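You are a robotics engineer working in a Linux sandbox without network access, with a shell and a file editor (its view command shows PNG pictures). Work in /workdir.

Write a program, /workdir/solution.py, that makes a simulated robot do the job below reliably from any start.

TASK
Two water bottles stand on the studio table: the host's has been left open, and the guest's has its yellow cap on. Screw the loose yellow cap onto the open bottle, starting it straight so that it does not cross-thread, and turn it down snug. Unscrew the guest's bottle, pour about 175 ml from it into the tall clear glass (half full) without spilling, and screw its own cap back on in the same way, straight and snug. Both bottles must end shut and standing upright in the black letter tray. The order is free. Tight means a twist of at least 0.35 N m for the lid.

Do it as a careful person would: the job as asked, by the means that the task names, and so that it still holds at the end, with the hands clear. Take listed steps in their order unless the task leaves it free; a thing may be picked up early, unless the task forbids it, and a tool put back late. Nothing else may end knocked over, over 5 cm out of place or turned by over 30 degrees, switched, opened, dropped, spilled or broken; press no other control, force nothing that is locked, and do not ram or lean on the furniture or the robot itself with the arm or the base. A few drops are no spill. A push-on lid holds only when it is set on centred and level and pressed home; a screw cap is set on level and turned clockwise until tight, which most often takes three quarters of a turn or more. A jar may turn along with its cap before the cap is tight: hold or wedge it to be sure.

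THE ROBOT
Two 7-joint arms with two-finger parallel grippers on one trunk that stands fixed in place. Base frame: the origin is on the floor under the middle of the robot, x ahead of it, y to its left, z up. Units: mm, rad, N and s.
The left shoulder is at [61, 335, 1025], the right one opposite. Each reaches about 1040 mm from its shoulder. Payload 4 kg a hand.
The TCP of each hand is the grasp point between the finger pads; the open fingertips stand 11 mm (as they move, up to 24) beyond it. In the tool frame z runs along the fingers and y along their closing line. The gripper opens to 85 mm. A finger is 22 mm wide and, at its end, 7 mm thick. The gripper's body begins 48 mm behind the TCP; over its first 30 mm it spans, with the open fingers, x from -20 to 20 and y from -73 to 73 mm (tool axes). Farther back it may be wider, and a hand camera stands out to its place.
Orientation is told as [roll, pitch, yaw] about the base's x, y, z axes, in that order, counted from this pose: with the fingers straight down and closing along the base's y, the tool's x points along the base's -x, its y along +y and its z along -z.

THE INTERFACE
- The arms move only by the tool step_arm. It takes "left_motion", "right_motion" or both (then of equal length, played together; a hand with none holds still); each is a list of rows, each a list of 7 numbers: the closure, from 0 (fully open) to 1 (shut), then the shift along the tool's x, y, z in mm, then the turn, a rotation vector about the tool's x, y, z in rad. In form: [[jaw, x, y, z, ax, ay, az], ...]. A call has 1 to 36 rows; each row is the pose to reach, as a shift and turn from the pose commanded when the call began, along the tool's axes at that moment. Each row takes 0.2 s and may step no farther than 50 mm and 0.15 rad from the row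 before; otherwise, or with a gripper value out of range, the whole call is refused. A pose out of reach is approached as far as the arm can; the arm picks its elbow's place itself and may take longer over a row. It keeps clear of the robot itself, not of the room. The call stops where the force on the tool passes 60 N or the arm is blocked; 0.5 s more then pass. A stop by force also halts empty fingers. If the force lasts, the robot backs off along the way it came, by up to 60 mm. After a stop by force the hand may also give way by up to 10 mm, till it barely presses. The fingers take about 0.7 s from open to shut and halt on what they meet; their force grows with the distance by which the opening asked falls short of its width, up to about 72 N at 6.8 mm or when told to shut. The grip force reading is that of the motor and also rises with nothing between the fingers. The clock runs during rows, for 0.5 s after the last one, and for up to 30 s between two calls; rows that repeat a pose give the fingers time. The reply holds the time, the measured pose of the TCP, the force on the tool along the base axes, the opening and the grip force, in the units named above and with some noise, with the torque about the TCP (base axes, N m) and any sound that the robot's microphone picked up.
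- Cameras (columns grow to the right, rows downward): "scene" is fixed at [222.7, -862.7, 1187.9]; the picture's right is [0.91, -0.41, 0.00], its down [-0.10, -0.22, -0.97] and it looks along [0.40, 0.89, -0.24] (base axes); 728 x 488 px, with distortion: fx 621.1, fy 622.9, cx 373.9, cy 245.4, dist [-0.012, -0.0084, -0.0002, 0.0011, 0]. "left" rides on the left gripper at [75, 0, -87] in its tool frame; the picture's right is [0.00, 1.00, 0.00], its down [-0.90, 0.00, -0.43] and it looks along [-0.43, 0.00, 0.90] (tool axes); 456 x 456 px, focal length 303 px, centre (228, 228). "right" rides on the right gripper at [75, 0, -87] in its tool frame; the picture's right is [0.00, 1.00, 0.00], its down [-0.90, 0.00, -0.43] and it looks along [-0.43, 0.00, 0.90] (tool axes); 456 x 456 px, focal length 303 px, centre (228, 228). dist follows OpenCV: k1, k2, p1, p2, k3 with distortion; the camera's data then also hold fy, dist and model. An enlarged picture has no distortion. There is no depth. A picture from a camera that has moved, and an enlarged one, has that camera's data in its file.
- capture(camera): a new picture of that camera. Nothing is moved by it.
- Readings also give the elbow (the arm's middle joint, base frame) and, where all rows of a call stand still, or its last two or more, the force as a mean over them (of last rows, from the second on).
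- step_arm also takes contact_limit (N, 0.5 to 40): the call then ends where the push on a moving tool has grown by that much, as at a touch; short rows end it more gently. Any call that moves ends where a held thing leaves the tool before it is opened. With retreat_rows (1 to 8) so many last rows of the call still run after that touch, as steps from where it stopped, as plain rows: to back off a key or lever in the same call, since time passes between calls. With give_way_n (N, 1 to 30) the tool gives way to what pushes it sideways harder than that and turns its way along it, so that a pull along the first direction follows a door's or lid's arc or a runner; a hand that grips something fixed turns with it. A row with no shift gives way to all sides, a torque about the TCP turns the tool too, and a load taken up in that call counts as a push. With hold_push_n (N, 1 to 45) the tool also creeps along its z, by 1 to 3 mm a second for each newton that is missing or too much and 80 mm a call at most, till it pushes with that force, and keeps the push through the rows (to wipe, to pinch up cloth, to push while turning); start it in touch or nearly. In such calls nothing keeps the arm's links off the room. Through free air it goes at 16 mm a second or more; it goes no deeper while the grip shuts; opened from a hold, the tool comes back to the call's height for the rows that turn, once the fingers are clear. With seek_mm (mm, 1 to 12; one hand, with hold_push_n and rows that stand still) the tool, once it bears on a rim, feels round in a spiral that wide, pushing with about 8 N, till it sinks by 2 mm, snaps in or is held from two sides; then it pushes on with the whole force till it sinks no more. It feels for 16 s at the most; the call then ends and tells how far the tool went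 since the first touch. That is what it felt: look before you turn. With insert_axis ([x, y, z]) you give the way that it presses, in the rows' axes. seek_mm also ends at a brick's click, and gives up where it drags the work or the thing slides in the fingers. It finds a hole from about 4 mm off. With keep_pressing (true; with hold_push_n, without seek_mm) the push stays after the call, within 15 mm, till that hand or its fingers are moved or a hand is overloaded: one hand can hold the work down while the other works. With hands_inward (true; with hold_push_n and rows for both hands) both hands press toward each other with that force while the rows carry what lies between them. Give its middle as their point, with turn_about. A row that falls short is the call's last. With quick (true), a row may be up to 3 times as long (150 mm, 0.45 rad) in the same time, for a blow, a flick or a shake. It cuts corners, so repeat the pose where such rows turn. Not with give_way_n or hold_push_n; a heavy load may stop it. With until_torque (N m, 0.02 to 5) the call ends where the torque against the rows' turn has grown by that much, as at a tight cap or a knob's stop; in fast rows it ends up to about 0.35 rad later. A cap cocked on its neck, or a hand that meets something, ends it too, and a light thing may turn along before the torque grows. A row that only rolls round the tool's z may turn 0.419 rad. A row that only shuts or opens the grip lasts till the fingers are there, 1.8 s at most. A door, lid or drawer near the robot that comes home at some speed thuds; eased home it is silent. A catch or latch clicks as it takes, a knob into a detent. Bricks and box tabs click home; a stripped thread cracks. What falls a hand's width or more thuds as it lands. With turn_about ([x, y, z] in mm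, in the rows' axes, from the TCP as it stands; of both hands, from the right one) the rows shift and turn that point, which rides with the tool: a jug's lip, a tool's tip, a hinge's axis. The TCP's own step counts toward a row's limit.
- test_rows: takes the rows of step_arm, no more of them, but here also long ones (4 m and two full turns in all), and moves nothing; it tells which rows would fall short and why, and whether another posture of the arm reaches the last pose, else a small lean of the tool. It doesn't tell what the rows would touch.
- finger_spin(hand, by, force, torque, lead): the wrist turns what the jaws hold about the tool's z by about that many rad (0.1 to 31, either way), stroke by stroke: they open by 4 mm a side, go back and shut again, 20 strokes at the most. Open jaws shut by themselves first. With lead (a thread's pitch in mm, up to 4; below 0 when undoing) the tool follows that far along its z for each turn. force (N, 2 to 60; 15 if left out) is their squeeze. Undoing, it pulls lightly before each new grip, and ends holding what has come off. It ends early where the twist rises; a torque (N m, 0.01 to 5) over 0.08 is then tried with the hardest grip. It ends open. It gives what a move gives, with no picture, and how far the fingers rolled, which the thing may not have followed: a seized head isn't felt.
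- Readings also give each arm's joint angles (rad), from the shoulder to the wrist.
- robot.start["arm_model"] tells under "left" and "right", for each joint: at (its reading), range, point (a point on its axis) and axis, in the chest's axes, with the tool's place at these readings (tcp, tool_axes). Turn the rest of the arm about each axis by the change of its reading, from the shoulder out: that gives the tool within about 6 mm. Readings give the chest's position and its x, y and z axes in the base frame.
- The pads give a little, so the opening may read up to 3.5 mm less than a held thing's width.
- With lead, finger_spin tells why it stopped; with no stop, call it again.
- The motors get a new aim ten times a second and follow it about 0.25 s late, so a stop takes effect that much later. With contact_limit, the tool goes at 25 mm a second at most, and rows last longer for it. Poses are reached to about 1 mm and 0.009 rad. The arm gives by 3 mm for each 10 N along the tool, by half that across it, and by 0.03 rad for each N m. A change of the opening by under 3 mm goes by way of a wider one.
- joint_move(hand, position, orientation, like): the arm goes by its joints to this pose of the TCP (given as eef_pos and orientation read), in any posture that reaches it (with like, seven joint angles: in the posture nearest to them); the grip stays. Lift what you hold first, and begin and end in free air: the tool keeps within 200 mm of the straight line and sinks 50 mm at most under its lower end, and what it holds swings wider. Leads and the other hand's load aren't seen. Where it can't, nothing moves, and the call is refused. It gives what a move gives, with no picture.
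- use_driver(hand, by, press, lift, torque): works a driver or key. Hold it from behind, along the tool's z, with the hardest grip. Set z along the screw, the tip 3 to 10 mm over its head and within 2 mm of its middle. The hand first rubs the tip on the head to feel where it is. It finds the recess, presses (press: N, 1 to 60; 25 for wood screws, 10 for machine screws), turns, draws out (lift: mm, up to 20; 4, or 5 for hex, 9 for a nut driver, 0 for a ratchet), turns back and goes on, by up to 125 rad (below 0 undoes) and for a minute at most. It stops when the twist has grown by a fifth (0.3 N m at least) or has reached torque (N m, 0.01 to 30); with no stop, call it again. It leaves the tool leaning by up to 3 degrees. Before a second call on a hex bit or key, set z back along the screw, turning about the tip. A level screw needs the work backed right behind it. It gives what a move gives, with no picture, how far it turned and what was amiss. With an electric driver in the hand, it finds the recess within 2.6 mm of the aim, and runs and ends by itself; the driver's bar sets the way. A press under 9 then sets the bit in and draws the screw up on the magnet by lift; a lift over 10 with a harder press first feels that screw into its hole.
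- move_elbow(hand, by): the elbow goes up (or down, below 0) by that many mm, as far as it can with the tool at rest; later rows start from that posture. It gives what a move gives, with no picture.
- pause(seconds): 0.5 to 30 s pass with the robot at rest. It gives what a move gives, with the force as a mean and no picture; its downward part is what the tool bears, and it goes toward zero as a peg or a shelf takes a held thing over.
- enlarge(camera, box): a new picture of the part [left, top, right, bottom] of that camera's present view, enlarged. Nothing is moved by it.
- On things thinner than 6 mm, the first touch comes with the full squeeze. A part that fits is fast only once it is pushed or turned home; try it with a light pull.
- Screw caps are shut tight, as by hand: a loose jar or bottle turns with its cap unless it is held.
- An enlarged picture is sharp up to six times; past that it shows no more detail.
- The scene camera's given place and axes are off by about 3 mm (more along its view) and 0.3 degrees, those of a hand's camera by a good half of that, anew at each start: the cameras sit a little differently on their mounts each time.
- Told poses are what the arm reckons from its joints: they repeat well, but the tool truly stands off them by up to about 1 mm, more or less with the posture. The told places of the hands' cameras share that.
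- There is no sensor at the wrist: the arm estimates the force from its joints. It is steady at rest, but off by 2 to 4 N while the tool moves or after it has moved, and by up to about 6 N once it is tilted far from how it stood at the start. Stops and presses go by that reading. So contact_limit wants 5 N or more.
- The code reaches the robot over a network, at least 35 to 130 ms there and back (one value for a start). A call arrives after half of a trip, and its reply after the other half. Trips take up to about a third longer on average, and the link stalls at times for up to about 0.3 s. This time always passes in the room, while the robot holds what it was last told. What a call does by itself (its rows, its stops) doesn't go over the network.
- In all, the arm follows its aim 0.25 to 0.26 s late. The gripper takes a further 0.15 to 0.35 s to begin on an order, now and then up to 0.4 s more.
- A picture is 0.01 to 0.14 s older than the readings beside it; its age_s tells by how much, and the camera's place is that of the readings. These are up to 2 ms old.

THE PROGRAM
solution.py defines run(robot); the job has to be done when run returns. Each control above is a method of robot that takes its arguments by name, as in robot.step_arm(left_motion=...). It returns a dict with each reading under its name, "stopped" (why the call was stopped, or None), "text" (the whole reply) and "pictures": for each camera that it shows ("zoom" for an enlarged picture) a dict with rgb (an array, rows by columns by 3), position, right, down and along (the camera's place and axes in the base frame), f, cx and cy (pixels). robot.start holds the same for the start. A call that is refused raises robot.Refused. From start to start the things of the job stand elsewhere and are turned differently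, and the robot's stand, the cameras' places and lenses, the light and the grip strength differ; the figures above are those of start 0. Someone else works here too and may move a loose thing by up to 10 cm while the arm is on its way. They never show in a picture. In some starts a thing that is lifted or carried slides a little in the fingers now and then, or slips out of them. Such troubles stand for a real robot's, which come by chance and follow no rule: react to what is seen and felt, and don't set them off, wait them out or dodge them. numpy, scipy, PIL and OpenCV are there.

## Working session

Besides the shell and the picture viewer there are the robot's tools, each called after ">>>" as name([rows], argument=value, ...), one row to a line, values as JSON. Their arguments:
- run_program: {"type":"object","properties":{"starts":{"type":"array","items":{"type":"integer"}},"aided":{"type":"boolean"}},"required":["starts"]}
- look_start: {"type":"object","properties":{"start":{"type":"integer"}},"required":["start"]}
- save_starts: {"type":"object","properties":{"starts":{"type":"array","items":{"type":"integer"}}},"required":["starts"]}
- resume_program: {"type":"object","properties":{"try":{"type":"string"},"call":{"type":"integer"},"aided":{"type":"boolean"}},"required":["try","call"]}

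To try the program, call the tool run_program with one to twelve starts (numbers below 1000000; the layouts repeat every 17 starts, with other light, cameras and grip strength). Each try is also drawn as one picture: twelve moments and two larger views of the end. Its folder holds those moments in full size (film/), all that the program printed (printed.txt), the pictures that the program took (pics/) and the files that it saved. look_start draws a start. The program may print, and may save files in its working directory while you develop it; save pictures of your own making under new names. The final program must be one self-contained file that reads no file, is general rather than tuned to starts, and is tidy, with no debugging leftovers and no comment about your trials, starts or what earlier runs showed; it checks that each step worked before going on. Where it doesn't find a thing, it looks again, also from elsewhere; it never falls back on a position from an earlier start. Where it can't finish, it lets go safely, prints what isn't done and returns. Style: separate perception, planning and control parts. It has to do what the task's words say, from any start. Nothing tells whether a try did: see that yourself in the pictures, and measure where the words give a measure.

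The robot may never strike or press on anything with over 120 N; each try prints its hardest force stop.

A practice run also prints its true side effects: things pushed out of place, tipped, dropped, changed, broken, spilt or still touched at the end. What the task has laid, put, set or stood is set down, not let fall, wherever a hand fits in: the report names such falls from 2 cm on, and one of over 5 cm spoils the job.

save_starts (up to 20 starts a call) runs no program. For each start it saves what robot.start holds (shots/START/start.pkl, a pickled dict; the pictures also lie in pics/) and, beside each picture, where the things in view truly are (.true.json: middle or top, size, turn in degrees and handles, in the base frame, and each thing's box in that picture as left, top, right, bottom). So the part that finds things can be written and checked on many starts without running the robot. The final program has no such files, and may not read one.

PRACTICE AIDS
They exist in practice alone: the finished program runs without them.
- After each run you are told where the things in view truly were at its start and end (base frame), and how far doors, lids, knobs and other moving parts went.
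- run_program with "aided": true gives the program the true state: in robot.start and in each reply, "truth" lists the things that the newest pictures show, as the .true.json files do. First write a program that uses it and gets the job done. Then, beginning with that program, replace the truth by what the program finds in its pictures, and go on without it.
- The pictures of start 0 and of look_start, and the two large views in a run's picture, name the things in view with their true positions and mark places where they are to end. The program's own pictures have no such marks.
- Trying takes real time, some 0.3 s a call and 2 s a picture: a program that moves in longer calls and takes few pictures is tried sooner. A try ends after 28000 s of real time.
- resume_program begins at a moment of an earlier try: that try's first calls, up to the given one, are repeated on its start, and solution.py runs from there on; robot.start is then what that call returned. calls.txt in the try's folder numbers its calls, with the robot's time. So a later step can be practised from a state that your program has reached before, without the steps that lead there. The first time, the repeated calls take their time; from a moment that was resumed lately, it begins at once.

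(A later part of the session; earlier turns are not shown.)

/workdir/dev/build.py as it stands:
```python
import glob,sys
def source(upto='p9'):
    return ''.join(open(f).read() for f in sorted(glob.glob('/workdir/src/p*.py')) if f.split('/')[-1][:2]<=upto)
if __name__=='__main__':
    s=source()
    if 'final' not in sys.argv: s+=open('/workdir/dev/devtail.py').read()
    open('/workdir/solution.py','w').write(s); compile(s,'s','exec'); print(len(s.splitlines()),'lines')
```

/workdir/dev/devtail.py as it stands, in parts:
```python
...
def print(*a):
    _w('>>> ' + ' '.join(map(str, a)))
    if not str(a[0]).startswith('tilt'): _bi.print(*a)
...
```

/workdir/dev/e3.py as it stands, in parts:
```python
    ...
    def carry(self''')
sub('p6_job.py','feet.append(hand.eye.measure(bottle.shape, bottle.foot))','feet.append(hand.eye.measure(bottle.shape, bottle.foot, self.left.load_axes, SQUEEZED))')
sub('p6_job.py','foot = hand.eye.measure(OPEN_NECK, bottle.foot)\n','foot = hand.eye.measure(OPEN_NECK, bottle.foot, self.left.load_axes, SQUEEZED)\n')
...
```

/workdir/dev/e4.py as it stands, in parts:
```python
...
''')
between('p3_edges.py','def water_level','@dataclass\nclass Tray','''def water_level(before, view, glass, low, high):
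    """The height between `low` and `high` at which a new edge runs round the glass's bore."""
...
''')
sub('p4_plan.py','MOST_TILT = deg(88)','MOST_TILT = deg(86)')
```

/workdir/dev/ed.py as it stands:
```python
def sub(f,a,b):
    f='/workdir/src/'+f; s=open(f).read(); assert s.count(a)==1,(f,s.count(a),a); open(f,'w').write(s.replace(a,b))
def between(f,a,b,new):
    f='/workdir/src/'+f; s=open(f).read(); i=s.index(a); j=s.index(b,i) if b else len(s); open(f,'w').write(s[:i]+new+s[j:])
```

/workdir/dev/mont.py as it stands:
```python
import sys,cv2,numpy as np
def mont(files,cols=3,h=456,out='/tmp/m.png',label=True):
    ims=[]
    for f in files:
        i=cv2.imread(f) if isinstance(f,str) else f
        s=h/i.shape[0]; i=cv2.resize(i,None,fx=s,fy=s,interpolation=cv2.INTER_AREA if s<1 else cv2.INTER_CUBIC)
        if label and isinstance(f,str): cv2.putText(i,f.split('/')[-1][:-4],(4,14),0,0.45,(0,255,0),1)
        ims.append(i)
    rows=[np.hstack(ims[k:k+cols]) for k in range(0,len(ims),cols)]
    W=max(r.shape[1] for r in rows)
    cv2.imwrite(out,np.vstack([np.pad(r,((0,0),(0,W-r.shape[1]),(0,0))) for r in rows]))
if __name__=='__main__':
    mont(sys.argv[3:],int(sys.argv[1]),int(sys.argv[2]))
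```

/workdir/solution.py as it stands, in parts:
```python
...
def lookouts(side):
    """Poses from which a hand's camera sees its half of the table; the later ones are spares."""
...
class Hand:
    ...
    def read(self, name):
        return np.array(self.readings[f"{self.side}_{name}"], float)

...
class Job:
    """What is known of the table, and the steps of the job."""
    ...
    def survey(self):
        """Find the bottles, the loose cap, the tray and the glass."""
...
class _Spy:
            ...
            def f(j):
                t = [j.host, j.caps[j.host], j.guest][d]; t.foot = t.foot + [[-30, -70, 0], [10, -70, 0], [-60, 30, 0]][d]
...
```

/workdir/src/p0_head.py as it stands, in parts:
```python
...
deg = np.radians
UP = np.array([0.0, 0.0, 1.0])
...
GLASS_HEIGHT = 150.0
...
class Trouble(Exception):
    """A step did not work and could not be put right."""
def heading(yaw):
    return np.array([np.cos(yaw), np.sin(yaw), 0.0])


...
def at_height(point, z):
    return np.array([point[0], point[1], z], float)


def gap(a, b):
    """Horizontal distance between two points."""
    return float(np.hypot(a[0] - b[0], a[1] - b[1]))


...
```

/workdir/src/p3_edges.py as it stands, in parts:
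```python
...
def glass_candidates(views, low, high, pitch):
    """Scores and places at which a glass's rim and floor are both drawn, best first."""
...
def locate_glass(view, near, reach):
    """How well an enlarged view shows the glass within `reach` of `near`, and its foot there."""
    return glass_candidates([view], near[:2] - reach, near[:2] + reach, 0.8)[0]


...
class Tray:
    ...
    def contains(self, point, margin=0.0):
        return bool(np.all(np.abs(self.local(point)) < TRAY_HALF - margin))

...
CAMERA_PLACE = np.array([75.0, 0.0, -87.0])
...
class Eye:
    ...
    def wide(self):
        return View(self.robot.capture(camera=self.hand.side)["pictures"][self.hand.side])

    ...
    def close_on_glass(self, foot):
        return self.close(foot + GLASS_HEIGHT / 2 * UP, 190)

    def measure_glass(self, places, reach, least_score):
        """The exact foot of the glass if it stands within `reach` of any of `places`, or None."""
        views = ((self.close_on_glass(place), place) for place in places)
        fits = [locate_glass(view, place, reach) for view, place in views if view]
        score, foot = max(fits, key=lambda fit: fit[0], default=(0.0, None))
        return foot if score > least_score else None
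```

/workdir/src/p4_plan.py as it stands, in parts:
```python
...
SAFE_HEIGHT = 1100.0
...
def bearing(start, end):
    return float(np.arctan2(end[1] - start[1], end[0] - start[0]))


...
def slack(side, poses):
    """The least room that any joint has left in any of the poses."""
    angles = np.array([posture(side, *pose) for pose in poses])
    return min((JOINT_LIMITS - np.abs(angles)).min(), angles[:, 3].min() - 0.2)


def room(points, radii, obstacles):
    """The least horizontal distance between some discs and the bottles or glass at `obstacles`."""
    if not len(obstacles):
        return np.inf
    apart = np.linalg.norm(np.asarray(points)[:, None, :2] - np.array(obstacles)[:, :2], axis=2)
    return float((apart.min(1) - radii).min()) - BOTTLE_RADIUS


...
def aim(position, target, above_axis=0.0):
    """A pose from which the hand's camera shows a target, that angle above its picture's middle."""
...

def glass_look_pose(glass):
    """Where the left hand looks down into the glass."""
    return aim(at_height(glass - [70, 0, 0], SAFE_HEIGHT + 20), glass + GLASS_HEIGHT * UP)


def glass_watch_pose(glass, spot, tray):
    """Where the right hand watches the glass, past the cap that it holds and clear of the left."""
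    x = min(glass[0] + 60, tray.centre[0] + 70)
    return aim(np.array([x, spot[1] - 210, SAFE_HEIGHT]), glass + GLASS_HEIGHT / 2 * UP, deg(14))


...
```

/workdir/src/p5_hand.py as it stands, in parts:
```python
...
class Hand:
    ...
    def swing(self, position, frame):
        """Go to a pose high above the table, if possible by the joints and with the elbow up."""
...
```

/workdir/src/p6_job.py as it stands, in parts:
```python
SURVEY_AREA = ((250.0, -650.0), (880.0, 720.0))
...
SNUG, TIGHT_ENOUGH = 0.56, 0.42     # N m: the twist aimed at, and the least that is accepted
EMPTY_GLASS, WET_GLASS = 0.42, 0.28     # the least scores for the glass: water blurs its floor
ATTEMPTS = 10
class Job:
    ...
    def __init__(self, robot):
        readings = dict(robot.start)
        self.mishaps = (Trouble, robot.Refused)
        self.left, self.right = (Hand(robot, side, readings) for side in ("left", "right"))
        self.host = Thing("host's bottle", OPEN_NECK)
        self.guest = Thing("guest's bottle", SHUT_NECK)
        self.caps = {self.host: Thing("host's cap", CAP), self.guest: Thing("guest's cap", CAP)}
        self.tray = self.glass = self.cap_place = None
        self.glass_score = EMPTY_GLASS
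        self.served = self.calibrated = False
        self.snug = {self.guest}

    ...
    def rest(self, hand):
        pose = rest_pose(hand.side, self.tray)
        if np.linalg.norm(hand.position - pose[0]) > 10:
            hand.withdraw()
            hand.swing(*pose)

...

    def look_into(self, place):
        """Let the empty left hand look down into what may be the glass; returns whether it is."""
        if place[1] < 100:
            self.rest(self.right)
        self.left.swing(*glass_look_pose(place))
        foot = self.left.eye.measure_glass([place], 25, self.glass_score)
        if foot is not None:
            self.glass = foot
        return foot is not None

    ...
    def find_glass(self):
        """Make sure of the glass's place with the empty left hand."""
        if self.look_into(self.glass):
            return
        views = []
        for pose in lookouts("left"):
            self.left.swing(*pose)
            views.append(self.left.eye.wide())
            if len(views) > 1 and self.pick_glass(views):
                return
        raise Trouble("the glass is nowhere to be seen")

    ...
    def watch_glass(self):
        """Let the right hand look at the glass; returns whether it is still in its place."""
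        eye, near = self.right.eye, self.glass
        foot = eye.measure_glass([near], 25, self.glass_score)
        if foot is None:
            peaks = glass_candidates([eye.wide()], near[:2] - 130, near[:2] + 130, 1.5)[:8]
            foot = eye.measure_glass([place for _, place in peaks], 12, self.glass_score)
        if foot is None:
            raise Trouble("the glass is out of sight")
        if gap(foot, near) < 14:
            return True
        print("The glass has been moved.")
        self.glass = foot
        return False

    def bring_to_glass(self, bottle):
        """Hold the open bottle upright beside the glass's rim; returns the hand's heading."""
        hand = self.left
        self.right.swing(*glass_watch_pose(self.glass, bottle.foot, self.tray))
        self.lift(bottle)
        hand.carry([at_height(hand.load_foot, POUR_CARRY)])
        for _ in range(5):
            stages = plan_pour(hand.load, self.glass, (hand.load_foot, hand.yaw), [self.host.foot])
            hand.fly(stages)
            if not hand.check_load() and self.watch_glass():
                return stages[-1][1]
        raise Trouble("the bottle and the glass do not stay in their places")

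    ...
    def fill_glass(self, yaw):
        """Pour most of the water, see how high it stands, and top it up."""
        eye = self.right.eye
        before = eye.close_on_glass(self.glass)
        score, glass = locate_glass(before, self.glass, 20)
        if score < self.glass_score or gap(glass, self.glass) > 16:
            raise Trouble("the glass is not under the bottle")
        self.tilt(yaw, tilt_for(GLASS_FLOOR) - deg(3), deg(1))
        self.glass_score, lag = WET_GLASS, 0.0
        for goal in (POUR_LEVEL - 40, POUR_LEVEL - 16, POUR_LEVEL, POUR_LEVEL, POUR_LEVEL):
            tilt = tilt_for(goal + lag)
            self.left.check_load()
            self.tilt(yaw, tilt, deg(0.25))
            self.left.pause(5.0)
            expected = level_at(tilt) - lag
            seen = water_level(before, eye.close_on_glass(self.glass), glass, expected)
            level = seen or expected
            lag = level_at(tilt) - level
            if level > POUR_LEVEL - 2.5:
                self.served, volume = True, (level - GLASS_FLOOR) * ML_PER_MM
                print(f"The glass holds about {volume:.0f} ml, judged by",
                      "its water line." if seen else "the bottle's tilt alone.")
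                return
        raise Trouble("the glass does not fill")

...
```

```bash
cd /workdir/runs; grep -nE ">>>|TRUE lid" 024_start12/log.txt | cut -c1-150 | tail -60
```

```text
236:      TRUE lid [497.0, 51.0, 964.0] tilt 0 yaw -132.0
239:      TRUE lid [498.0, 52.0, 964.0] tilt 0 yaw -132.0
272:      TRUE lid [499.0, 52.0, 964.0] tilt 0 yaw -131.0
277:      TRUE lid [499.0, 52.0, 967.0] tilt 0 yaw 166.0
279:      TRUE lid [500.0, 53.0, 982.0] tilt 0 yaw 166.0
281:      TRUE lid [499.0, 52.0, 1080.0] tilt 0 yaw 166.0
296:      TRUE lid [572.0, -142.0, 1094.0] tilt 75 yaw 35.0
318:      TRUE lid [572.0, -141.0, 1094.0] tilt 75 yaw 35.0
332:>>> INJECT after tilt
335:      TRUE lid [595.0, -200.0, 756.0] tilt 180 yaw -19.0
348:>>> Trouble: the guest's cap slipped out of the right hand.
441:      TRUE lid [595.0, -200.0, 757.0] tilt 180 yaw -19.0
444:      TRUE lid [596.0, -200.0, 770.0] tilt 180 yaw -19.0
446:      TRUE lid [595.0, -201.0, 1082.0] tilt 180 yaw -17.0
448:      TRUE lid [501.0, -321.0, 1081.0] tilt 180 yaw 164.0
450:      TRUE lid [495.0, -338.0, 756.0] tilt 180 yaw 167.0
452:>>> Trouble: the guest's cap slipped out of the right hand.
594:      TRUE lid [495.0, -338.0, 757.0] tilt 180 yaw 167.0
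597:      TRUE lid [496.0, -338.0, 770.0] tilt 180 yaw 167.0
599:      TRUE lid [494.0, -339.0, 756.0] tilt 180 yaw 179.0
601:>>> Trouble: the guest's cap slipped out of the right hand.
741:      TRUE lid [494.0, -339.0, 757.0] tilt 180 yaw 179.0
745:>>> Trouble: the guest's cap slipped out of the right hand.
771:      TRUE lid [572.0, -97.0, 964.0] tilt 0 yaw 162.0
907:      TRUE lid [494.0, -339.0, 770.0] tilt 180 yaw 179.0
909:      TRUE lid [493.0, -340.0, 1081.0] tilt 180 yaw 179.0
911:      TRUE lid [501.0, -322.0, 1080.0] tilt 180 yaw -90.0
913:      TRUE lid [501.0, -321.0, 782.0] tilt 180 yaw -90.0
915:      TRUE lid [501.0, -321.0, 757.0] tilt 180 yaw -90.0
918:      TRUE lid [501.0, -321.0, 756.0] tilt 180 yaw -90.0
923:      TRUE lid [501.0, -322.0, 783.0] tilt 180 yaw -90.0
925:      TRUE lid [501.0, -320.0, 781.0] tilt 90 yaw 97.0
927:      TRUE lid [501.0, -319.0, 766.0] tilt 90 yaw 120.0
929:      TRUE lid [504.0, -319.0, 766.0] tilt 90 yaw -179.0
934:      TRUE lid [501.0, -318.0, 766.0] tilt 92 yaw -174.0
936:      TRUE lid [501.0, -318.0, 782.0] tilt 92 yaw -174.0
938:      TRUE lid [502.0, -318.0, 784.0] tilt 2 yaw 106.0
940:      TRUE lid [500.0, -318.0, 757.0] tilt 2 yaw 106.0
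942:      TRUE lid [500.0, -318.0, 756.0] tilt 0 yaw 106.0
961:      TRUE lid [500.0, -318.0, 757.0] tilt 0 yaw 106.0
966:      TRUE lid [500.0, -318.0, 770.0] tilt 0 yaw 106.0
970:      TRUE lid [499.0, -319.0, 1080.0] tilt 0 yaw 106.0
972:      TRUE lid [325.0, -293.0, 1275.0] tilt 37 yaw 157.0
974:      TRUE lid [324.0, -293.0, 1275.0] tilt 36 yaw 157.0
1005:      TRUE lid [574.0, -145.0, 1094.0] tilt 74 yaw -171.0
1017:      TRUE lid [574.0, -147.0, 1095.0] tilt 74 yaw -172.0
1059:>>> The glass holds about 178 ml, judged by its water line.
1070:      TRUE lid [324.0, -294.0, 1277.0] tilt 36 yaw 157.0
1099:      TRUE lid [415.0, -125.0, 1125.0] tilt 14 yaw 133.0
1102:      TRUE lid [508.0, 48.0, 1086.0] tilt 1 yaw -68.0
1104:      TRUE lid [508.0, 48.0, 1037.0] tilt 1 yaw -68.0
1111:>>> The guest's cap has slid by 5.9 mm.
1113:      TRUE lid [507.0, 50.0, 986.0] tilt 1 yaw -68.0
1117:      TRUE lid [507.0, 50.0, 977.0] tilt 1 yaw -68.0
1119:      TRUE lid [507.0, 50.0, 974.0] tilt 1 yaw -68.0
1124:      TRUE lid [505.0, 51.0, 967.0] tilt 0 yaw -68.0
1126:      TRUE lid [505.0, 50.0, 967.0] tilt 0 yaw -68.0
1131:      TRUE lid [505.0, 50.0, 964.0] tilt 0 yaw 57.0
1146:>>> The guest's bottle is shut: 262 degrees, 0.59 N m.
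1159:>>> The job is done.
```

```bash
cd /workdir/runs; grep -B1 -E "glass_candidates 0\.[0-9]+\[3[89][0-9] 4[67]" 024_start2005/log.txt | head -16 | cut -c1-120; ls 024_start2005/pics | sed -n 1,200p | grep png | tr '\n' ' '
```

```text
23 _glass/measure_glass/<genexpr>/close_on_glass/close/enlarged enlarge
      glass_candidates 0.63[387 466] 0.10[361 518] 0.10[423 422]
--
42 _glass/measure_glass/<genexpr>/close_on_glass/close/enlarged enlarge
      glass_candidates 0.36[389 464] 0.13[424 419] 0.13[340 443]
--
57 _glass/measure_glass/<genexpr>/close_on_glass/close/enlarged enlarge
      glass_candidates 0.37[388 471] 0.13[397 421] 0.12[429 513]
--
66 _glass/measure_glass/<genexpr>/close_on_glass/close/enlarged enlarge
      glass_candidates 0.64[391 466] 0.14[340 497] 0.09[420 505]
--
121 _glass/measure_glass/<genexpr>/close_on_glass/close/enlarged enlarge
      glass_candidates 0.39[389 465] 0.12[424 420] 0.10[417 518]
--
136 _glass/measure_glass/<genexpr>/close_on_glass/close/enlarged enlarge
000_left.png 000_right.png 000_scene.png 001_left.png 002_right.png 005_left.png 007_zoom.png 008_zoom.png 009_zoom.png 010_zoom.png 013_right.png 015_zoom.png 017_left.png 020_right.png 023_zoom.png 024_zoom.png 025_zoom.png 026_zoom.png 027_zoom.png 028_zoom.png 029_zoom.png 030_zoom.png 031_zoom.png 032_zoom.png 033_zoom.png 034_zoom.png 036_left.png 038_right.png 041_zoom.png 042_zoom.png 043_zoom.png 044_zoom.png 045_zoom.png 046_zoom.png 047_zoom.png 048_zoom.png 049_zoom.png 050_zoom.png 051_zoom.png 052_zoom.png 053_zoom.png 054_zoom.png 055_zoom.png 057_left.png 060_right.png 063_zoom.png 064_zoom.png 065_zoom.png 066_zoom.png 068_left.png 071_right.png 073_zoom.png 074_zoom.png 075_zoom.png 076_zoom.png 077_zoom.png 078_zoom.png 079_zoom.png 082_left.png 084_right.png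 087_zoom.png 088_zoom.png 089_zoom.png 090_zoom.png 091_zoom.png 092_zoom.png 093_zoom.png 094_zoom.png 095_zoom.png 096_zoom.png 097_zoom.png 098_zoom.png 102_left.png 105_right.png 107_left.png 110_right.png 112_zoom.png 113_zoom.png 114_zoom.png 115_zoom.png 116_zoom.png 117_zoom.png 118_zoom.png 119_zoom.png 120_zoom.png 121_zoom.png 122_zoom.png 125_left.png 127_right.png 129_zoom.png 130_zoom.png 131_zoom.png 132_zoom.png 133_zoom.png 134_zoom.png 135_zoom.png 136_zoom.png 137_zoom.png 139_zoom.png 140_zoom.png 
```

```bash
cd /workdir/dev; P=../runs/024_start2005/pics; python3 mont.py 4 380 $P/{017_left,036_left,057_left,068_left,027_zoom,047_zoom,064_zoom,074_zoom}.png
```

```text
(no output)
```

View /tmp/m.png

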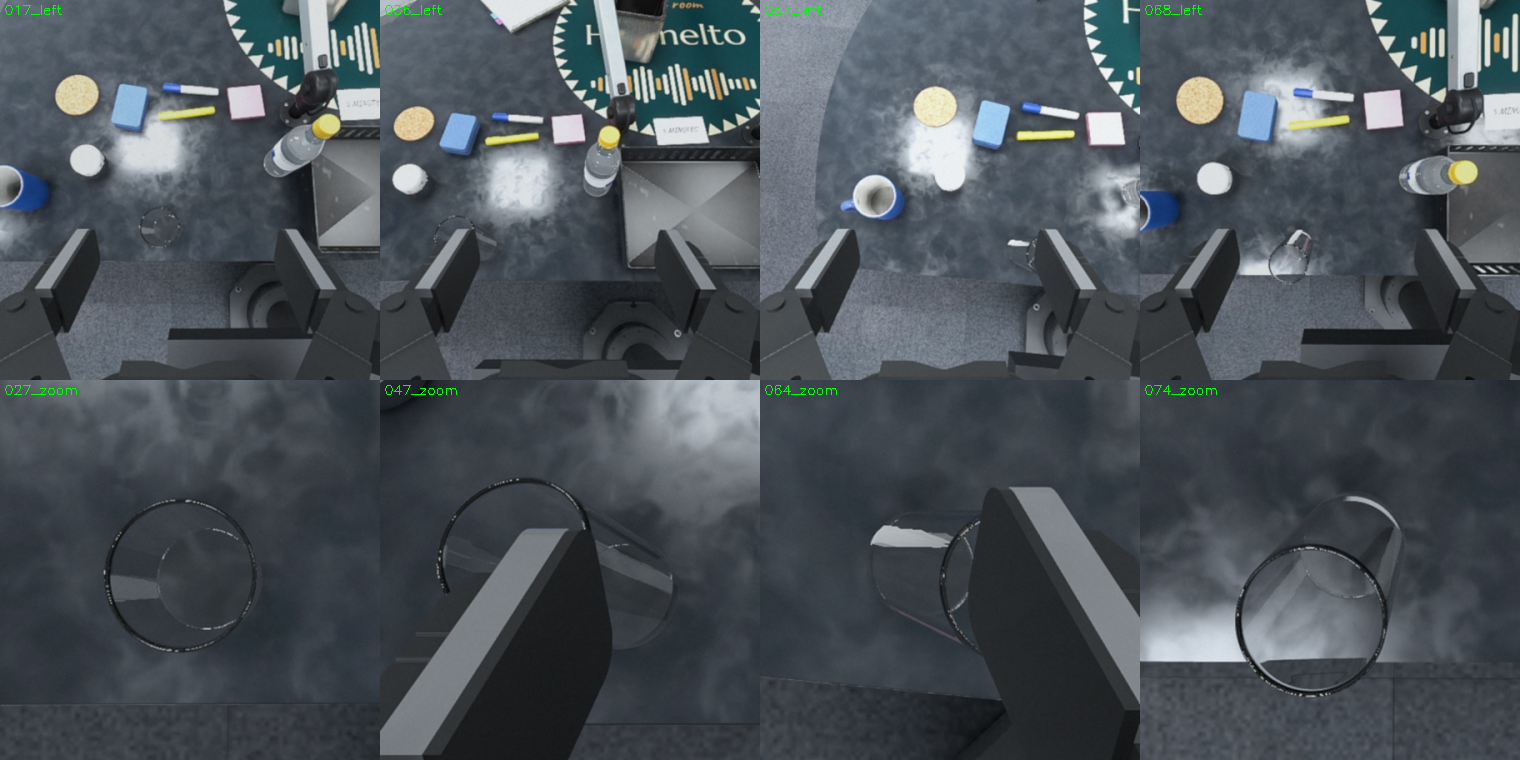

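```bash
cd /workdir/dev; cat > /tmp/e.py <<'EOF'
import sys; sys.path.insert(0,'/workdir/dev')
from ed import *
between('p3_edges.py','    def measure_glass',None,'''    def glass_feet(self, places, reach, least_score):
        """Exact feet of what looks like the glass within `reach` of any of `places`, best first."""
        views = ((self.close_on_glass(place), place) for place in places)
        fits = [locate_glass(view, place, reach) for view, place in views if view]
        return [foot for score, foot in sorted(fits, key=lambda fit: -fit[0]) if score > least_score]
''')
between('p4_plan.py','def glass_look_pose','def glass_watch_pose','''def glass_look_poses(glass):
    """Where the left hand looks at the glass at a slant, and where it looks down into it."""
    def pose(back, yaw):
        position = at_height(glass - back * heading(yaw), SAFE_HEIGHT + 20)
        return aim(position, glass + GLASS_HEIGHT * UP)

    slanted = [pose(240, yaw) for yaw in deg([0, 30, -30, 60, -60, 90, -90])]
    return max(slanted, key=lambda pose: min(slack("left", [pose]), 0.3)), pose(70, 0.0)


''')
between('p6_job.py','    def look_into','        views = []\n','''    def look_at_glass(self, place, poses):
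        """Let the empty left hand look at what may be the glass; returns whether it is."""
        for position, frame in poses:
            if position[1] < 100:
                self.rest(self.right)
            self.left.swing(position, frame)
            feet = self.left.eye.glass_feet([place], 25, self.glass_score)
            if not feet:
                return False
        self.glass = feet[0]
        return True

    def pick_glass(self, views):
        """Look closely at what is most like the glass in some views; returns whether it is found.

        It has to show at a slant too, because from straight above a mug draws the same circles.
        """
        bottles = [self.host.foot, self.guest.foot]
        places = [foot for _, foot in glass_candidates(views, *SURVEY_AREA, 1.5)
                  if room([foot], 0, bottles) > 20 and not self.tray.contains(foot)
                  and slack("left", glass_look_poses(foot)) > 0.05]
        feet = self.left.eye.glass_feet(places[:15], 12, FAINT_GLASS)
        return any(self.look_at_glass(foot, glass_look_poses(foot)) for foot in feet[:3])

    def find_glass(self):
        """Make sure of the glass's place with the empty left hand."""
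        if self.look_at_glass(self.glass, glass_look_poses(self.glass)[1:]):
            return
''')
between('p6_job.py','        foot = eye.measure_glass([near]','    def bring_to_glass','''        feet = eye.glass_feet([near], 25, self.glass_score)
        if not feet:
            peaks = glass_candidates([eye.wide()], near[:2] - 130, near[:2] + 130, 1.5)[:8]
            feet = eye.glass_feet([place for _, place in peaks], 12, self.glass_score)
        if not feet:
            raise Trouble("the glass is out of sight")
        if gap(feet[0], near) < 14:
            return True
        print("The glass has been moved.")
        self.glass = feet[0]
        return False

''')
sub('p6_job.py','EMPTY_GLASS, WET_GLASS = 0.42, 0.28     # the least scores for the glass: water blurs its floor','CLEAR_GLASS, FAINT_GLASS = 0.42, 0.3    # least scores; it is faint with water in it, or half hidden')
sub('p6_job.py','= EMPTY_GLASS','= CLEAR_GLASS')
sub('p6_job.py','= WET_GLASS','= FAINT_GLASS')
EOF
python3 /tmp/e.py; awk 'length>100' ../src/*.py; python3 - <<'EOF'
import build
exec(build.source('p6'))
for y in (-150,0,100,200,300,400,500,600,720):
    row=[]
    for x in range(300,900,70):
        ps=glass_look_poses(np.array([x,y,750.])); row.append(f"{np.degrees(bearing(ps[0][0],(x,y))):4.0f}:{slack('left',ps[:1]):5.2f}/{slack('left',ps[1:]):5.2f}")
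    print(y,' '.join(row))
EOF
```

```text
        return [foot for score, foot in sorted(fits, key=lambda fit: -fit[0]) if score > least_score]
-150  -30: 0.42/ 0.55  -30: 0.31/ 0.64    0: 0.40/ 0.71    0: 0.52/ 0.76    0: 0.64/ 0.78    0: 0.76/ 0.60    0: 0.87/ 0.27    0: 0.97/-0.20    0: 1.06/-0.20
0  -90: 0.27/ 0.64  -90: 0.31/ 0.76    0: 0.40/ 0.83    0: 0.52/ 0.92    0: 0.49/ 1.02    0: 0.51/ 1.05    0: 0.56/ 0.93    0: 0.66/ 0.66    0: 0.79/ 0.19
100    0: 0.12/ 0.55    0: 0.22/ 0.56    0: 0.34/ 0.61  -60: 0.37/ 0.70   30: 0.32/ 0.82   30: 0.42/ 0.98    0: 0.32/ 1.16    0: 0.42/ 0.92    0: 0.56/ 0.58
200  -60: 0.06/ 0.40  -60: 0.14/ 0.40  -60: 0.24/ 0.46   30: 0.30/ 0.55   30: 0.42/ 0.68   30: 0.53/ 0.84   30: 0.63/ 1.03   30: 0.72/ 1.07    0: 0.40/ 0.77
300  -30: 0.02/ 0.11   30: 0.10/ 0.33   30: 0.22/ 0.38   30: 0.35/ 0.48   30: 0.41/ 0.61   30: 0.47/ 0.77   30: 0.57/ 0.96   30: 0.70/ 1.13    0: 0.33/ 0.84
400    0: 0.02/ 0.29  -30: 0.10/ 0.34  -30: 0.21/ 0.40  -30: 0.34/ 0.49  -30: 0.47/ 0.62  -30: 0.55/ 0.78   30: 0.35/ 0.98   30: 0.50/ 1.12    0: 0.34/ 0.83
500    0: 0.08/ 0.43   60: 0.16/ 0.44   60: 0.27/ 0.50   60: 0.37/ 0.59  -30: 0.39/ 0.71  -30: 0.50/ 0.87  -30: 0.59/ 1.06   30: 0.37/ 1.03    0: 0.44/ 0.73
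600   90: 0.16/ 0.61    0: 0.25/ 0.62    0: 0.37/ 0.67    0: 0.33/ 0.76    0: 0.30/ 0.88    0: 0.32/ 1.03    0: 0.38/ 1.10    0: 0.49/ 0.85    0: 0.62/ 0.50
720   90: 0.34/ 0.62   90: 0.41/ 0.73    0: 0.41/ 0.83    0: 0.54/ 0.91    0: 0.64/ 0.95    0: 0.65/ 0.97    0: 0.71/ 0.77    0: 0.80/ 0.46    0: 0.92/-0.20
```

```bash
cd /workdir/dev; cat > /tmp/e.py <<'EOF'
import sys; sys.path.insert(0,'/workdir/dev')
from ed import *
sub('p3_edges.py','''        fits = [locate_glass(view, place, reach) for view, place in views if view]
        return [foot for score, foot in sorted(fits, key=lambda fit: -fit[0]) if score > least_score]
''','''        fits = [locate_glass(view, place, reach) for view, place in views if view]
        fits.sort(key=lambda fit: -fit[0])
        return [foot for score, foot in fits if score > least_score]
''')
between('p4_plan.py','    def pose(back, yaw):','def glass_watch_pose','''    rim, over = glass + GLASS_HEIGHT * UP, at_height(glass, SAFE_HEIGHT + 20)
    slanted = [aim(over - 230 * heading(yaw), rim, deg(18)) for yaw in deg([0, 30, -30, 60, -60])]
    return (max(slanted, key=lambda pose: min(slack("left", [pose]), 0.3)),
            aim(over - 70 * heading(0), rim))


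''')
EOF
python3 /tmp/e.py; awk 'length>100' ../src/*.py; python3 - <<'EOF'
import build
exec(build.source('p6'))
for y in (-150,0,100,200,300,400,500,600,720):
    row=[]
    for x in range(300,900,70):
        ps=glass_look_poses(np.array([x,y,750.])); e=ps[0][0]+ps[0][1]@CAMERA_PLACE
        row.append(f"{np.degrees(bearing(ps[0][0],(x,y))):4.0f}:{slack('left',ps[:1]):5.2f}/{slack('left',ps[1:]):5.2f}")
    print(y,' '.join(row), round(gap(e,(x,y))), round(e[2]))
EOF
```

```text
-150    0: 0.30/ 0.55    0: 0.41/ 0.64    0: 0.52/ 0.71    0: 0.62/ 0.76    0: 0.71/ 0.78    0: 0.79/ 0.60    0: 0.84/ 0.27    0: 0.79/-0.20    0: 0.57/-0.20 235 1235
0    0: 0.34/ 0.64    0: 0.45/ 0.76    0: 0.58/ 0.83    0: 0.71/ 0.92    0: 0.75/ 1.02    0: 0.81/ 1.05    0: 0.91/ 0.93    0: 1.04/ 0.66    0: 1.11/ 0.19 235 1235
100    0: 0.28/ 0.55    0: 0.38/ 0.56    0: 0.52/ 0.61    0: 0.50/ 0.70    0: 0.52/ 0.82    0: 0.59/ 0.98    0: 0.69/ 1.16    0: 0.83/ 0.92    0: 1.00/ 0.58 235 1235
200   30: 0.16/ 0.40  -60: 0.28/ 0.40    0: 0.35/ 0.46    0: 0.34/ 0.55    0: 0.36/ 0.68    0: 0.43/ 0.84    0: 0.54/ 1.03    0: 0.68/ 1.07    0: 0.86/ 0.77 235 1235
300  -60: 0.14/ 0.11   30: 0.23/ 0.33   30: 0.36/ 0.38   30: 0.53/ 0.48   30: 0.62/ 0.61    0: 0.36/ 0.77    0: 0.47/ 0.96    0: 0.62/ 1.13    0: 0.79/ 0.84 235 1235
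400  -30: 0.15/ 0.29  -30: 0.25/ 0.34  -30: 0.37/ 0.40   30: 0.38/ 0.49   30: 0.45/ 0.62    0: 0.37/ 0.78    0: 0.48/ 0.98    0: 0.63/ 1.12    0: 0.81/ 0.83 235 1235
500    0: 0.19/ 0.43   60: 0.29/ 0.44    0: 0.39/ 0.50    0: 0.38/ 0.59    0: 0.40/ 0.71    0: 0.47/ 0.87    0: 0.58/ 1.06    0: 0.72/ 1.03    0: 0.89/ 0.73 235 1235
600    0: 0.30/ 0.61    0: 0.41/ 0.62    0: 0.55/ 0.67    0: 0.56/ 0.76    0: 0.59/ 0.88    0: 0.65/ 1.03    0: 0.75/ 1.10    0: 0.88/ 0.85    0: 1.06/ 0.50 235 1235
720    0: 0.34/ 0.62    0: 0.46/ 0.73    0: 0.57/ 0.83    0: 0.70/ 0.91    0: 0.81/ 0.95    0: 0.92/ 0.97    0: 1.00/ 0.77    0: 1.05/ 0.46    0: 0.97/-0.20 235 1235
```

```bash
cd /workdir/dev; cat > exp_glass.py <<'EOF'


def _run(robot):
    g = [np.array(t['centre']) for t in robot.start['truth'] if t['name'] == 'tall glass'][0]
    job = Job(robot)
    job.survey()
    print(f'glass off by {gap(job.glass, g):.1f}')
    job.left.swing(*lookouts('left')[3])
    views = [job.left.eye.wide()]
    mug = [np.array(t['centre']) for t in robot.capture(camera='left')['truth'] if 'mug' in t['name']]
    places = [p for s, p in glass_candidates(views, (300, 560), (700, 800), 1.5) if gap(p, g) > 70][:6]
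    feet = job.left.eye.glass_feet(places, 12, FAINT_GLASS)
    print('mug', mug, [(f.round().tolist(), job.look_at_glass(f, glass_look_poses(f))) for f in feet[:2]])
EOF
python3 build.py; cat exp_glass.py >> ../solution.py; python3 -c "compile(open('../solution.py').read(),'s','exec')"
```

```text
1937 lines
```

>>> run_program(starts=[2005,302,303,305,306,309,312,313,314,315], aided=true)

```text
start 2005: the program ran to its end; ended at 64 s after 49 calls; force stops 0; side effects: none; picture: runs/025_start2005/film.png
truly, at the start (base frame, mm): water bottle middle [468.0, -305.0, 856.0], turned 91.0 degrees; letter tray middle [470.0, 0.0, 782.0], turned 0.0 degrees; water bottle middle [534.0, 218.0, 856.0], turned -2.0 degrees; tall glass middle [390.0, 465.0, 825.0], turned 97.0 degrees; lid middle [534.0, 218.0, 960.0], turned -2.0 degrees; host boom swivel middle [664.0, -187.0, 847.0], turned to -0.0 degrees (shut 0.0, open 40.0); lid middle [400.0, -270.0, 756.0], turned -90.0 degrees
truly, at the end (base frame, mm): water bottle middle [468.0, -305.0, 856.0], turned 91.0 degrees; letter tray middle [470.0, 0.0, 782.0], turned 0.0 degrees; water bottle middle [534.0, 218.0, 856.0], turned -2.0 degrees; tall glass middle [390.0, 465.0, 825.0], turned 97.0 degrees; mug middle [460.0, 780.0, 797.0], turned 110.0 degrees
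truly, parts that move: host boom swivel turns from 0 (shut) to 40 (open) degrees: -0 at the start, -0 to -0 on the way, -0 at the end; guest boom swivel turns from 0 (shut) to 40 (open) degrees: -0 at the start, -0 to -0 on the way, -0 at the end; dial turns from 0 (shut) to 355 (open) degrees: 0 at the start, 0 to 0 on the way, 0 at the end
glass off by 5.0
mug [array([460., 780., 797.])] [([458.0, 752.0, 750.0], False)]

start 302: the program ran to its end; ended at 63 s after 50 calls; force stops 0; side effects: none; picture: runs/025_start302/film.png
truly, at the start (base frame, mm): water bottle middle [533.0, -377.0, 856.0], turned 102.0 degrees; letter tray middle [520.0, -100.0, 782.0], turned 0.0 degrees; water bottle middle [612.0, 142.0, 856.0], turned 81.0 degrees; tall glass middle [474.0, 277.0, 825.0], turned 75.0 degrees; lid middle [612.0, 142.0, 960.0], turned 81.0 degrees; guest boom swivel middle [704.0, 71.0, 847.0], turned to -0.0 degrees (shut 0.0, open 40.0)
truly, at the end (base frame, mm): water bottle middle [533.0, -377.0, 856.0], turned 102.0 degrees; letter tray middle [520.0, -100.0, 782.0], turned 0.0 degrees; water bottle middle [612.0, 142.0, 856.0], turned 81.0 degrees; tall glass middle [474.0, 277.0, 825.0], turned 75.0 degrees; mug middle [510.0, 680.0, 797.0], turned 110.0 degrees; lid middle [450.0, -370.0, 756.0], turned -90.0 degrees
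truly, parts that move: guest boom swivel turns from 0 (shut) to 40 (open) degrees: -0 at the start, -0 to -0 on the way, -0 at the end; dial turns from 0 (shut) to 355 (open) degrees: 0 at the start, 0 to 0 on the way, 0 at the end
glass off by 3.1
mug [array([510., 680., 797.])] [([503.0, 659.0, 750.0], False)]

start 303: the program ran to its end; ended at 58 s after 48 calls; force stops 0; side effects: none; picture: runs/025_start303/film.png
truly, at the start (base frame, mm): water bottle middle [597.0, -369.0, 856.0], turned -9.0 degrees; letter tray middle [498.0, -112.0, 782.0], turned 13.0 degrees; water bottle middle [506.0, 152.0, 856.0], turned -91.0 degrees; tall glass middle [459.0, 442.0, 825.0], turned 129.0 degrees; lid middle [506.0, 152.0, 960.0], turned -91.0 degrees
truly, at the end (base frame, mm): water bottle middle [597.0, -369.0, 856.0], turned -9.0 degrees; letter tray middle [498.0, -112.0, 782.0], turned 13.0 degrees; water bottle middle [506.0, 152.0, 856.0], turned -91.0 degrees; tall glass middle [459.0, 442.0, 825.0], turned 129.0 degrees; mug middle [510.0, 680.0, 797.0], turned 110.0 degrees; lid middle [450.0, -370.0, 756.0], turned -90.0 degrees
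truly, parts that move: dial turns from 0 (shut) to 355 (open) degrees: 0 at the start, 0 to 0 on the way, 0 at the end
glass off by 2.8
mug [array([510., 680., 797.])] [([503.0, 659.0, 750.0], False)]

start 305: the program ran to its end; ended at 66 s after 49 calls; force stops 0; side effects: none; picture: runs/025_start305/film.png
truly, at the start (base frame, mm): water bottle middle [468.0, -305.0, 856.0], turned 91.0 degrees; letter tray middle [470.0, 0.0, 782.0], turned 0.0 degrees; water bottle middle [534.0, 218.0, 856.0], turned -2.0 degrees; tall glass middle [390.0, 465.0, 825.0], turned 97.0 degrees; lid middle [534.0, 218.0, 960.0], turned -2.0 degrees; guest boom swivel middle [654.0, 171.0, 847.0], turned to -0.0 degrees (shut 0.0, open 40.0); host boom swivel middle [664.0, -187.0, 847.0], turned to -0.0 degrees (shut 0.0, open 40.0); lid middle [400.0, -270.0, 756.0], turned -90.0 degrees
truly, at the end (base frame, mm): water bottle middle [468.0, -305.0, 856.0], turned 91.0 degrees; letter tray middle [470.0, 0.0, 782.0], turned 0.0 degrees; water bottle middle [534.0, 218.0, 856.0], turned -2.0 degrees; tall glass middle [390.0, 465.0, 825.0], turned 97.0 degrees; mug middle [460.0, 780.0, 797.0], turned 110.0 degrees
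truly, parts that move: guest boom swivel turns from 0 (shut) to 40 (open) degrees: -0 at the start, -0 to -0 on the way, -0 at the end; host boom swivel turns from 0 (shut) to 40 (open) degrees: -0 at the start, -0 to -0 on the way, -0 at the end; dial turns from 0 (shut) to 355 (open) degrees: 0 at the start, 0 to 0 on the way, 0 at the end
glass off by 2.6
mug [array([460., 780., 797.])] [([460.0, 753.0, 750.0], False)]

start 306: the program ran to its end; ended at 54 s after 46 calls; force stops 0; side effects: none; picture: runs/025_start306/film.png
truly, at the start (base frame, mm): water bottle middle [648.0, -359.0, 856.0], turned 139.0 degrees; letter tray middle [570.0, -50.0, 782.0], turned 0.0 degrees; water bottle middle [537.0, 204.0, 856.0], turned -65.0 degrees; tall glass middle [626.0, 311.0, 825.0], turned 60.0 degrees; lid middle [537.0, 204.0, 960.0], turned -65.0 degrees; lid middle [500.0, -320.0, 756.0], turned -90.0 degrees; guest boom swivel middle [754.0, 121.0, 847.0], turned to -0.0 degrees (shut 0.0, open 40.0)
truly, at the end (base frame, mm): water bottle middle [648.0, -359.0, 856.0], turned 139.0 degrees; letter tray middle [570.0, -50.0, 782.0], turned 0.0 degrees; water bottle middle [537.0, 204.0, 856.0], turned -65.0 degrees; tall glass middle [626.0, 311.0, 825.0], turned 60.0 degrees; mug middle [560.0, 730.0, 797.0], turned 110.0 degrees
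truly, parts that move: guest boom swivel turns from 0 (shut) to 40 (open) degrees: -0 at the start, -0 to -0 on the way, -0 at the end; dial turns from 0 (shut) to 355 (open) degrees: 0 at the start, 0 to 0 on the way, 0 at the end
glass off by 1.8
mug [array([560., 730., 797.])] [([549.0, 707.0, 750.0], False)]

start 309: the program ran to its end; ended at 63 s after 46 calls; force stops 0; side effects: none; picture: runs/025_start309/film.png
truly, at the start (base frame, mm): water bottle middle [584.0, -368.0, 856.0], turned 15.0 degrees; letter tray middle [570.0, -50.0, 782.0], turned 0.0 degrees; water bottle middle [657.0, 201.0, 856.0], turned 175.0 degrees; tall glass middle [452.0, 237.0, 825.0], turned -3.0 degrees; lid middle [657.0, 201.0, 960.0], turned 175.0 degrees
truly, at the end (base frame, mm): water bottle middle [584.0, -368.0, 856.0], turned 15.0 degrees; letter tray middle [570.0, -50.0, 782.0], turned 0.0 degrees; water bottle middle [657.0, 201.0, 856.0], turned 175.0 degrees; tall glass middle [452.0, 237.0, 825.0], turned -3.0 degrees; mug middle [560.0, 730.0, 797.0], turned 110.0 degrees
glass off by 3.1
mug [array([560., 730., 797.])] [([551.0, 709.0, 750.0], False)]

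start 312: the program ran to its end; ended at 61 s after 48 calls; force stops 0; side effects: none; picture: runs/025_start312/film.png
truly, at the start (base frame, mm): water bottle middle [591.0, -337.0, 856.0], turned -105.0 degrees; letter tray middle [520.0, -50.0, 782.0], turned 0.0 degrees; water bottle middle [637.0, 196.0, 856.0], turned -14.0 degrees; tall glass middle [476.0, 216.0, 825.0], turned 24.0 degrees; lid middle [637.0, 196.0, 960.0], turned -14.0 degrees; lid middle [450.0, -320.0, 756.0], turned -90.0 degrees; host boom swivel middle [714.0, -237.0, 847.0], turned to -0.0 degrees (shut 0.0, open 40.0)
truly, at the end (base frame, mm): water bottle middle [591.0, -337.0, 856.0], turned -105.0 degrees; letter tray middle [520.0, -50.0, 782.0], turned 0.0 degrees; water bottle middle [637.0, 196.0, 856.0], turned -14.0 degrees; tall glass middle [476.0, 216.0, 825.0], turned 24.0 degrees; mug middle [510.0, 730.0, 797.0], turned 110.0 degrees; lid middle [450.0, -320.0, 756.0], turned -90.0 degrees
truly, parts that move: host boom swivel turns from 0 (shut) to 40 (open) degrees: -0 at the start, -0 to -0 on the way, -0 at the end; guest boom swivel turns from 0 (shut) to 40 (open) degrees: -0 at the start, -0 to -0 on the way, -0 at the end; dial turns from 0 (shut) to 355 (open) degrees: 0 at the start, 0 to 0 on the way, 0 at the end
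glass off by 1.2
mug [array([510., 730., 797.])] [([505.0, 706.0, 750.0], False)]

start 313: the program ran to its end; ended at 63 s after 48 calls; force stops 0; side effects: none; picture: runs/025_start313/film.png
truly, at the start (base frame, mm): water bottle middle [639.0, -307.0, 856.0], turned -177.0 degrees; letter tray middle [540.0, 50.0, 782.0], turned -5.0 degrees; water bottle middle [660.0, 288.0, 856.0], turned 96.0 degrees; tall glass middle [507.0, 399.0, 825.0], turned -76.0 degrees; lid middle [660.0, 288.0, 960.0], turned 96.0 degrees
truly, at the end (base frame, mm): water bottle middle [639.0, -307.0, 856.0], turned -177.0 degrees; letter tray middle [540.0, 50.0, 782.0], turned -5.0 degrees; water bottle middle [660.0, 288.0, 856.0], turned 96.0 degrees; tall glass middle [507.0, 399.0, 825.0], turned -76.0 degrees; mug middle [560.0, 780.0, 797.0], turned 110.0 degrees
truly, parts that move: dial turns from 0 (shut) to 355 (open) degrees: 0 at the start, 0 to 0 on the way, 0 at the end
glass off by 4.9
mug [] [([544.0, 742.0, 750.0], False)]

start 314: the program ran to its end; ended at 57 s after 48 calls; force stops 0; side effects: none; picture: runs/025_start314/film.png
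truly, at the start (base frame, mm): water bottle middle [571.0, -360.0, 856.0], turned -159.0 degrees; letter tray middle [520.0, -50.0, 782.0], turned 0.0 degrees; water bottle middle [611.0, 234.0, 856.0], turned 161.0 degrees; tall glass middle [593.0, 439.0, 825.0], turned 179.0 degrees; lid middle [611.0, 234.0, 960.0], turned 161.0 degrees; guest boom swivel middle [704.0, 121.0, 847.0], turned to -0.0 degrees (shut 0.0, open 40.0)
truly, at the end (base frame, mm): water bottle middle [571.0, -360.0, 856.0], turned -159.0 degrees; letter tray middle [520.0, -50.0, 782.0], turned 0.0 degrees; water bottle middle [611.0, 234.0, 856.0], turned 161.0 degrees; tall glass middle [593.0, 439.0, 825.0], turned 179.0 degrees; mug middle [510.0, 730.0, 797.0], turned 110.0 degrees
truly, parts that move: guest boom swivel turns from 0 (shut) to 40 (open) degrees: -0 at the start, -0 to -0 on the way, -0 at the end; dial turns from 0 (shut) to 355 (open) degrees: 0 at the start, 0 to 0 on the way, 0 at the end
glass off by 5.5
mug [array([510., 730., 797.])] [([502.0, 699.0, 750.0], False)]

start 315: the program ran to its end; ended at 54 s after 48 calls; force stops 0; side effects: none; picture: runs/025_start315/film.png
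truly, at the start (base frame, mm): water bottle middle [601.0, -321.0, 856.0], turned -114.0 degrees; letter tray middle [570.0, 0.0, 782.0], turned 0.0 degrees; water bottle middle [573.0, 272.0, 856.0], turned 62.0 degrees; tall glass middle [563.0, 483.0, 825.0], turned 24.0 degrees; lid middle [573.0, 272.0, 960.0], turned 62.0 degrees
truly, at the end (base frame, mm): water bottle middle [601.0, -321.0, 856.0], turned -114.0 degrees; letter tray middle [570.0, 0.0, 782.0], turned 0.0 degrees; water bottle middle [573.0, 272.0, 856.0], turned 62.0 degrees; tall glass middle [563.0, 483.0, 825.0], turned 24.0 degrees; mug middle [560.0, 780.0, 797.0], turned 110.0 degrees
truly, parts that move: dial turns from 0 (shut) to 355 (open) degrees: 0 at the start, 0 to 0 on the way, 0 at the end
glass off by 1.5
mug [] [([549.0, 740.0, 750.0], False)]
```

```bash
cd /workdir/runs; for d in 025_*; do echo -n "$d: "; grep -A1 -E "look_at_glass.*enlarge|glass_feet/<genexpr>.*enlarge" $d/log.txt | python3 -c "
import sys
L=[l for l in sys.stdin if 'glass_cand' in l]
print(len(L), end=' ')"; grep -A3 -E "look_at_glass/swing" $d/log.txt | grep glass_cand | awk '{printf "%s %s   ", $2, $3}'; echo; done
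```

```text
025_start2005: 21 0.71[387 464]   0.61[386 468]   0.36[423 760]   
025_start302: 20 0.80[472 274]   0.73[472 279]   0.38[474 661]   
025_start303: 18 0.76[453 442]   0.66[457 441]   0.41[473 662]   
025_start305: 20 0.61[389 464]   0.57[388 467]   0.36[433 760]   
025_start306: 18 0.63[621 312]   0.60[625 313]   0.40[524 712]   
025_start309: 17 0.75[451 241]   0.61[453 240]   0.41[526 711]   
025_start312: 18 0.66[474 216]   0.53[475 217]   0.39[475 714]   
025_start313: 19 0.77[501 399]   0.69[503 402]   0.40[521 759]   
025_start314: 18 0.72[586 436]   0.71[588 437]   0.36[472 706]   
025_start315: 19 0.75[563 482]   0.70[564 484]   0.41[527 758]   
```

```bash
cd /workdir/dev; sed -i 's/CLEAR_GLASS, FAINT_GLASS = 0.42, 0.3 /CLEAR_GLASS, FAINT_GLASS = 0.45, 0.3 /' ../src/p6_job.py; python3 build.py final; cd ..; md5sum solution.py; cp solution.py old/solution_026.py; cp -r src old/src_026; awk 'length>100' solution.py; python3 -m pyflakes solution.py 2>&1 | head; diff old/solution_022.py solution.py | grep '^>' | cut -c3-
```

```text
1885 lines
2c24113eda23338e90fca541ba0e88ad  solution.py
python3.13: No module named pyflakes
def yellow_fits(view, shape, foot, axes, leeway):
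    return [refine_fit(view, shape, foot, axes, shift, leeway)
            for shift in rough_shifts(view, shape, foot, axes, 14)]


def best_of(fits):
    return max(fits, key=lambda fit: fit[0])[1:]


    return best_of(yellow_fits(view, shape, foot, axes, leeway))
    leeway = (50, 50, 12)
    fits = [refine_fit(view, shape, foot, axes, np.zeros(3), leeway)]
    _, near, near_support = fits[0]
        fits += yellow_fits(view, shape, foot - drop * axes[:, 2], axes, leeway)
        seen, support = best_of(fits)
        if support > 0.8 * free and np.linalg.norm(seen - foot) < 2:
    if shape is OPEN_NECK and near_support > max(support - 0.1, 0.62):
        return near     # a glint on the ring can pass for a slide, so a tie counts as none
    return seen if support > 0.62 * free else None
    return ground.peaks(np.sqrt(rim * maximum_filter(floor, 5)), 30, 25)
    """How well an enlarged view shows the glass within `reach` of `near`, and its foot there."""
    return glass_candidates([view], near[:2] - reach, near[:2] + reach, 0.8)[0]
    def close_on_glass(self, foot):
        return self.close(foot + GLASS_HEIGHT / 2 * UP, 190)

    def glass_feet(self, places, reach, least_score):
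        """Exact feet of what looks like the glass within `reach` of any of `places`, best first."""
        views = ((self.close_on_glass(place), place) for place in places)
        fits = [locate_glass(view, place, reach) for view, place in views if view]
        fits.sort(key=lambda fit: -fit[0])
        return [foot for score, foot in fits if score > least_score]
def glass_look_poses(glass):
    """Where the left hand looks at the glass at a slant, and where it looks down into it."""
    rim, over = glass + GLASS_HEIGHT * UP, at_height(glass, SAFE_HEIGHT + 20)
    slanted = [aim(over - 230 * heading(yaw), rim, deg(18)) for yaw in deg([0, 30, -30, 60, -60])]
    return (max(slanted, key=lambda pose: min(slack("left", [pose]), 0.3)),
            aim(over - 70 * heading(0), rim))


        load, shift = self.load, self.sight_load()
        real = shift * BETWEEN_PADS * (load.shape is CAP)
        load.foot, load.misfit = load.foot + real, shift - real
CLEAR_GLASS, FAINT_GLASS = 0.45, 0.3    # least scores; it is faint with water in it, or half hidden
        self.glass_score = CLEAR_GLASS
    def look_at_glass(self, place, poses):
        """Let the empty left hand look at what may be the glass; returns whether it is."""
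        for position, frame in poses:
            if position[1] < 100:
                self.rest(self.right)
            self.left.swing(position, frame)
            feet = self.left.eye.glass_feet([place], 25, self.glass_score)
            if not feet:
                return False
        self.glass = feet[0]
        return True
        """Look closely at what is most like the glass in some views; returns whether it is found.

        It has to show at a slant too, because from straight above a mug draws the same circles.
        """
        places = [foot for _, foot in glass_candidates(views, *SURVEY_AREA, 1.5)
                  if room([foot], 0, bottles) > 20 and not self.tray.contains(foot)
                  and slack("left", glass_look_poses(foot)) > 0.05]
        feet = self.left.eye.glass_feet(places[:15], 12, FAINT_GLASS)
        return any(self.look_at_glass(foot, glass_look_poses(foot)) for foot in feet[:3])
        if self.look_at_glass(self.glass, glass_look_poses(self.glass)[1:]):
        feet = eye.glass_feet([near], 25, self.glass_score)
        if not feet:
            peaks = glass_candidates([eye.wide()], near[:2] - 130, near[:2] + 130, 1.5)[:8]
            feet = eye.glass_feet([place for _, place in peaks], 12, self.glass_score)
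        if not feet:
        if gap(feet[0], near) < 14:
        self.glass = feet[0]
        eye = self.right.eye
        before = eye.close_on_glass(self.glass)
        score, glass = locate_glass(before, self.glass, 20)
        if score < self.glass_score or gap(glass, self.glass) > 16:
        self.glass_score, lag = FAINT_GLASS, 0.0
            seen = water_level(before, eye.close_on_glass(self.glass), glass, expected)
                self.served, volume = True, (level - GLASS_FLOOR) * ML_PER_MM
                print(f"The glass holds about {volume:.0f} ml, judged by",
```

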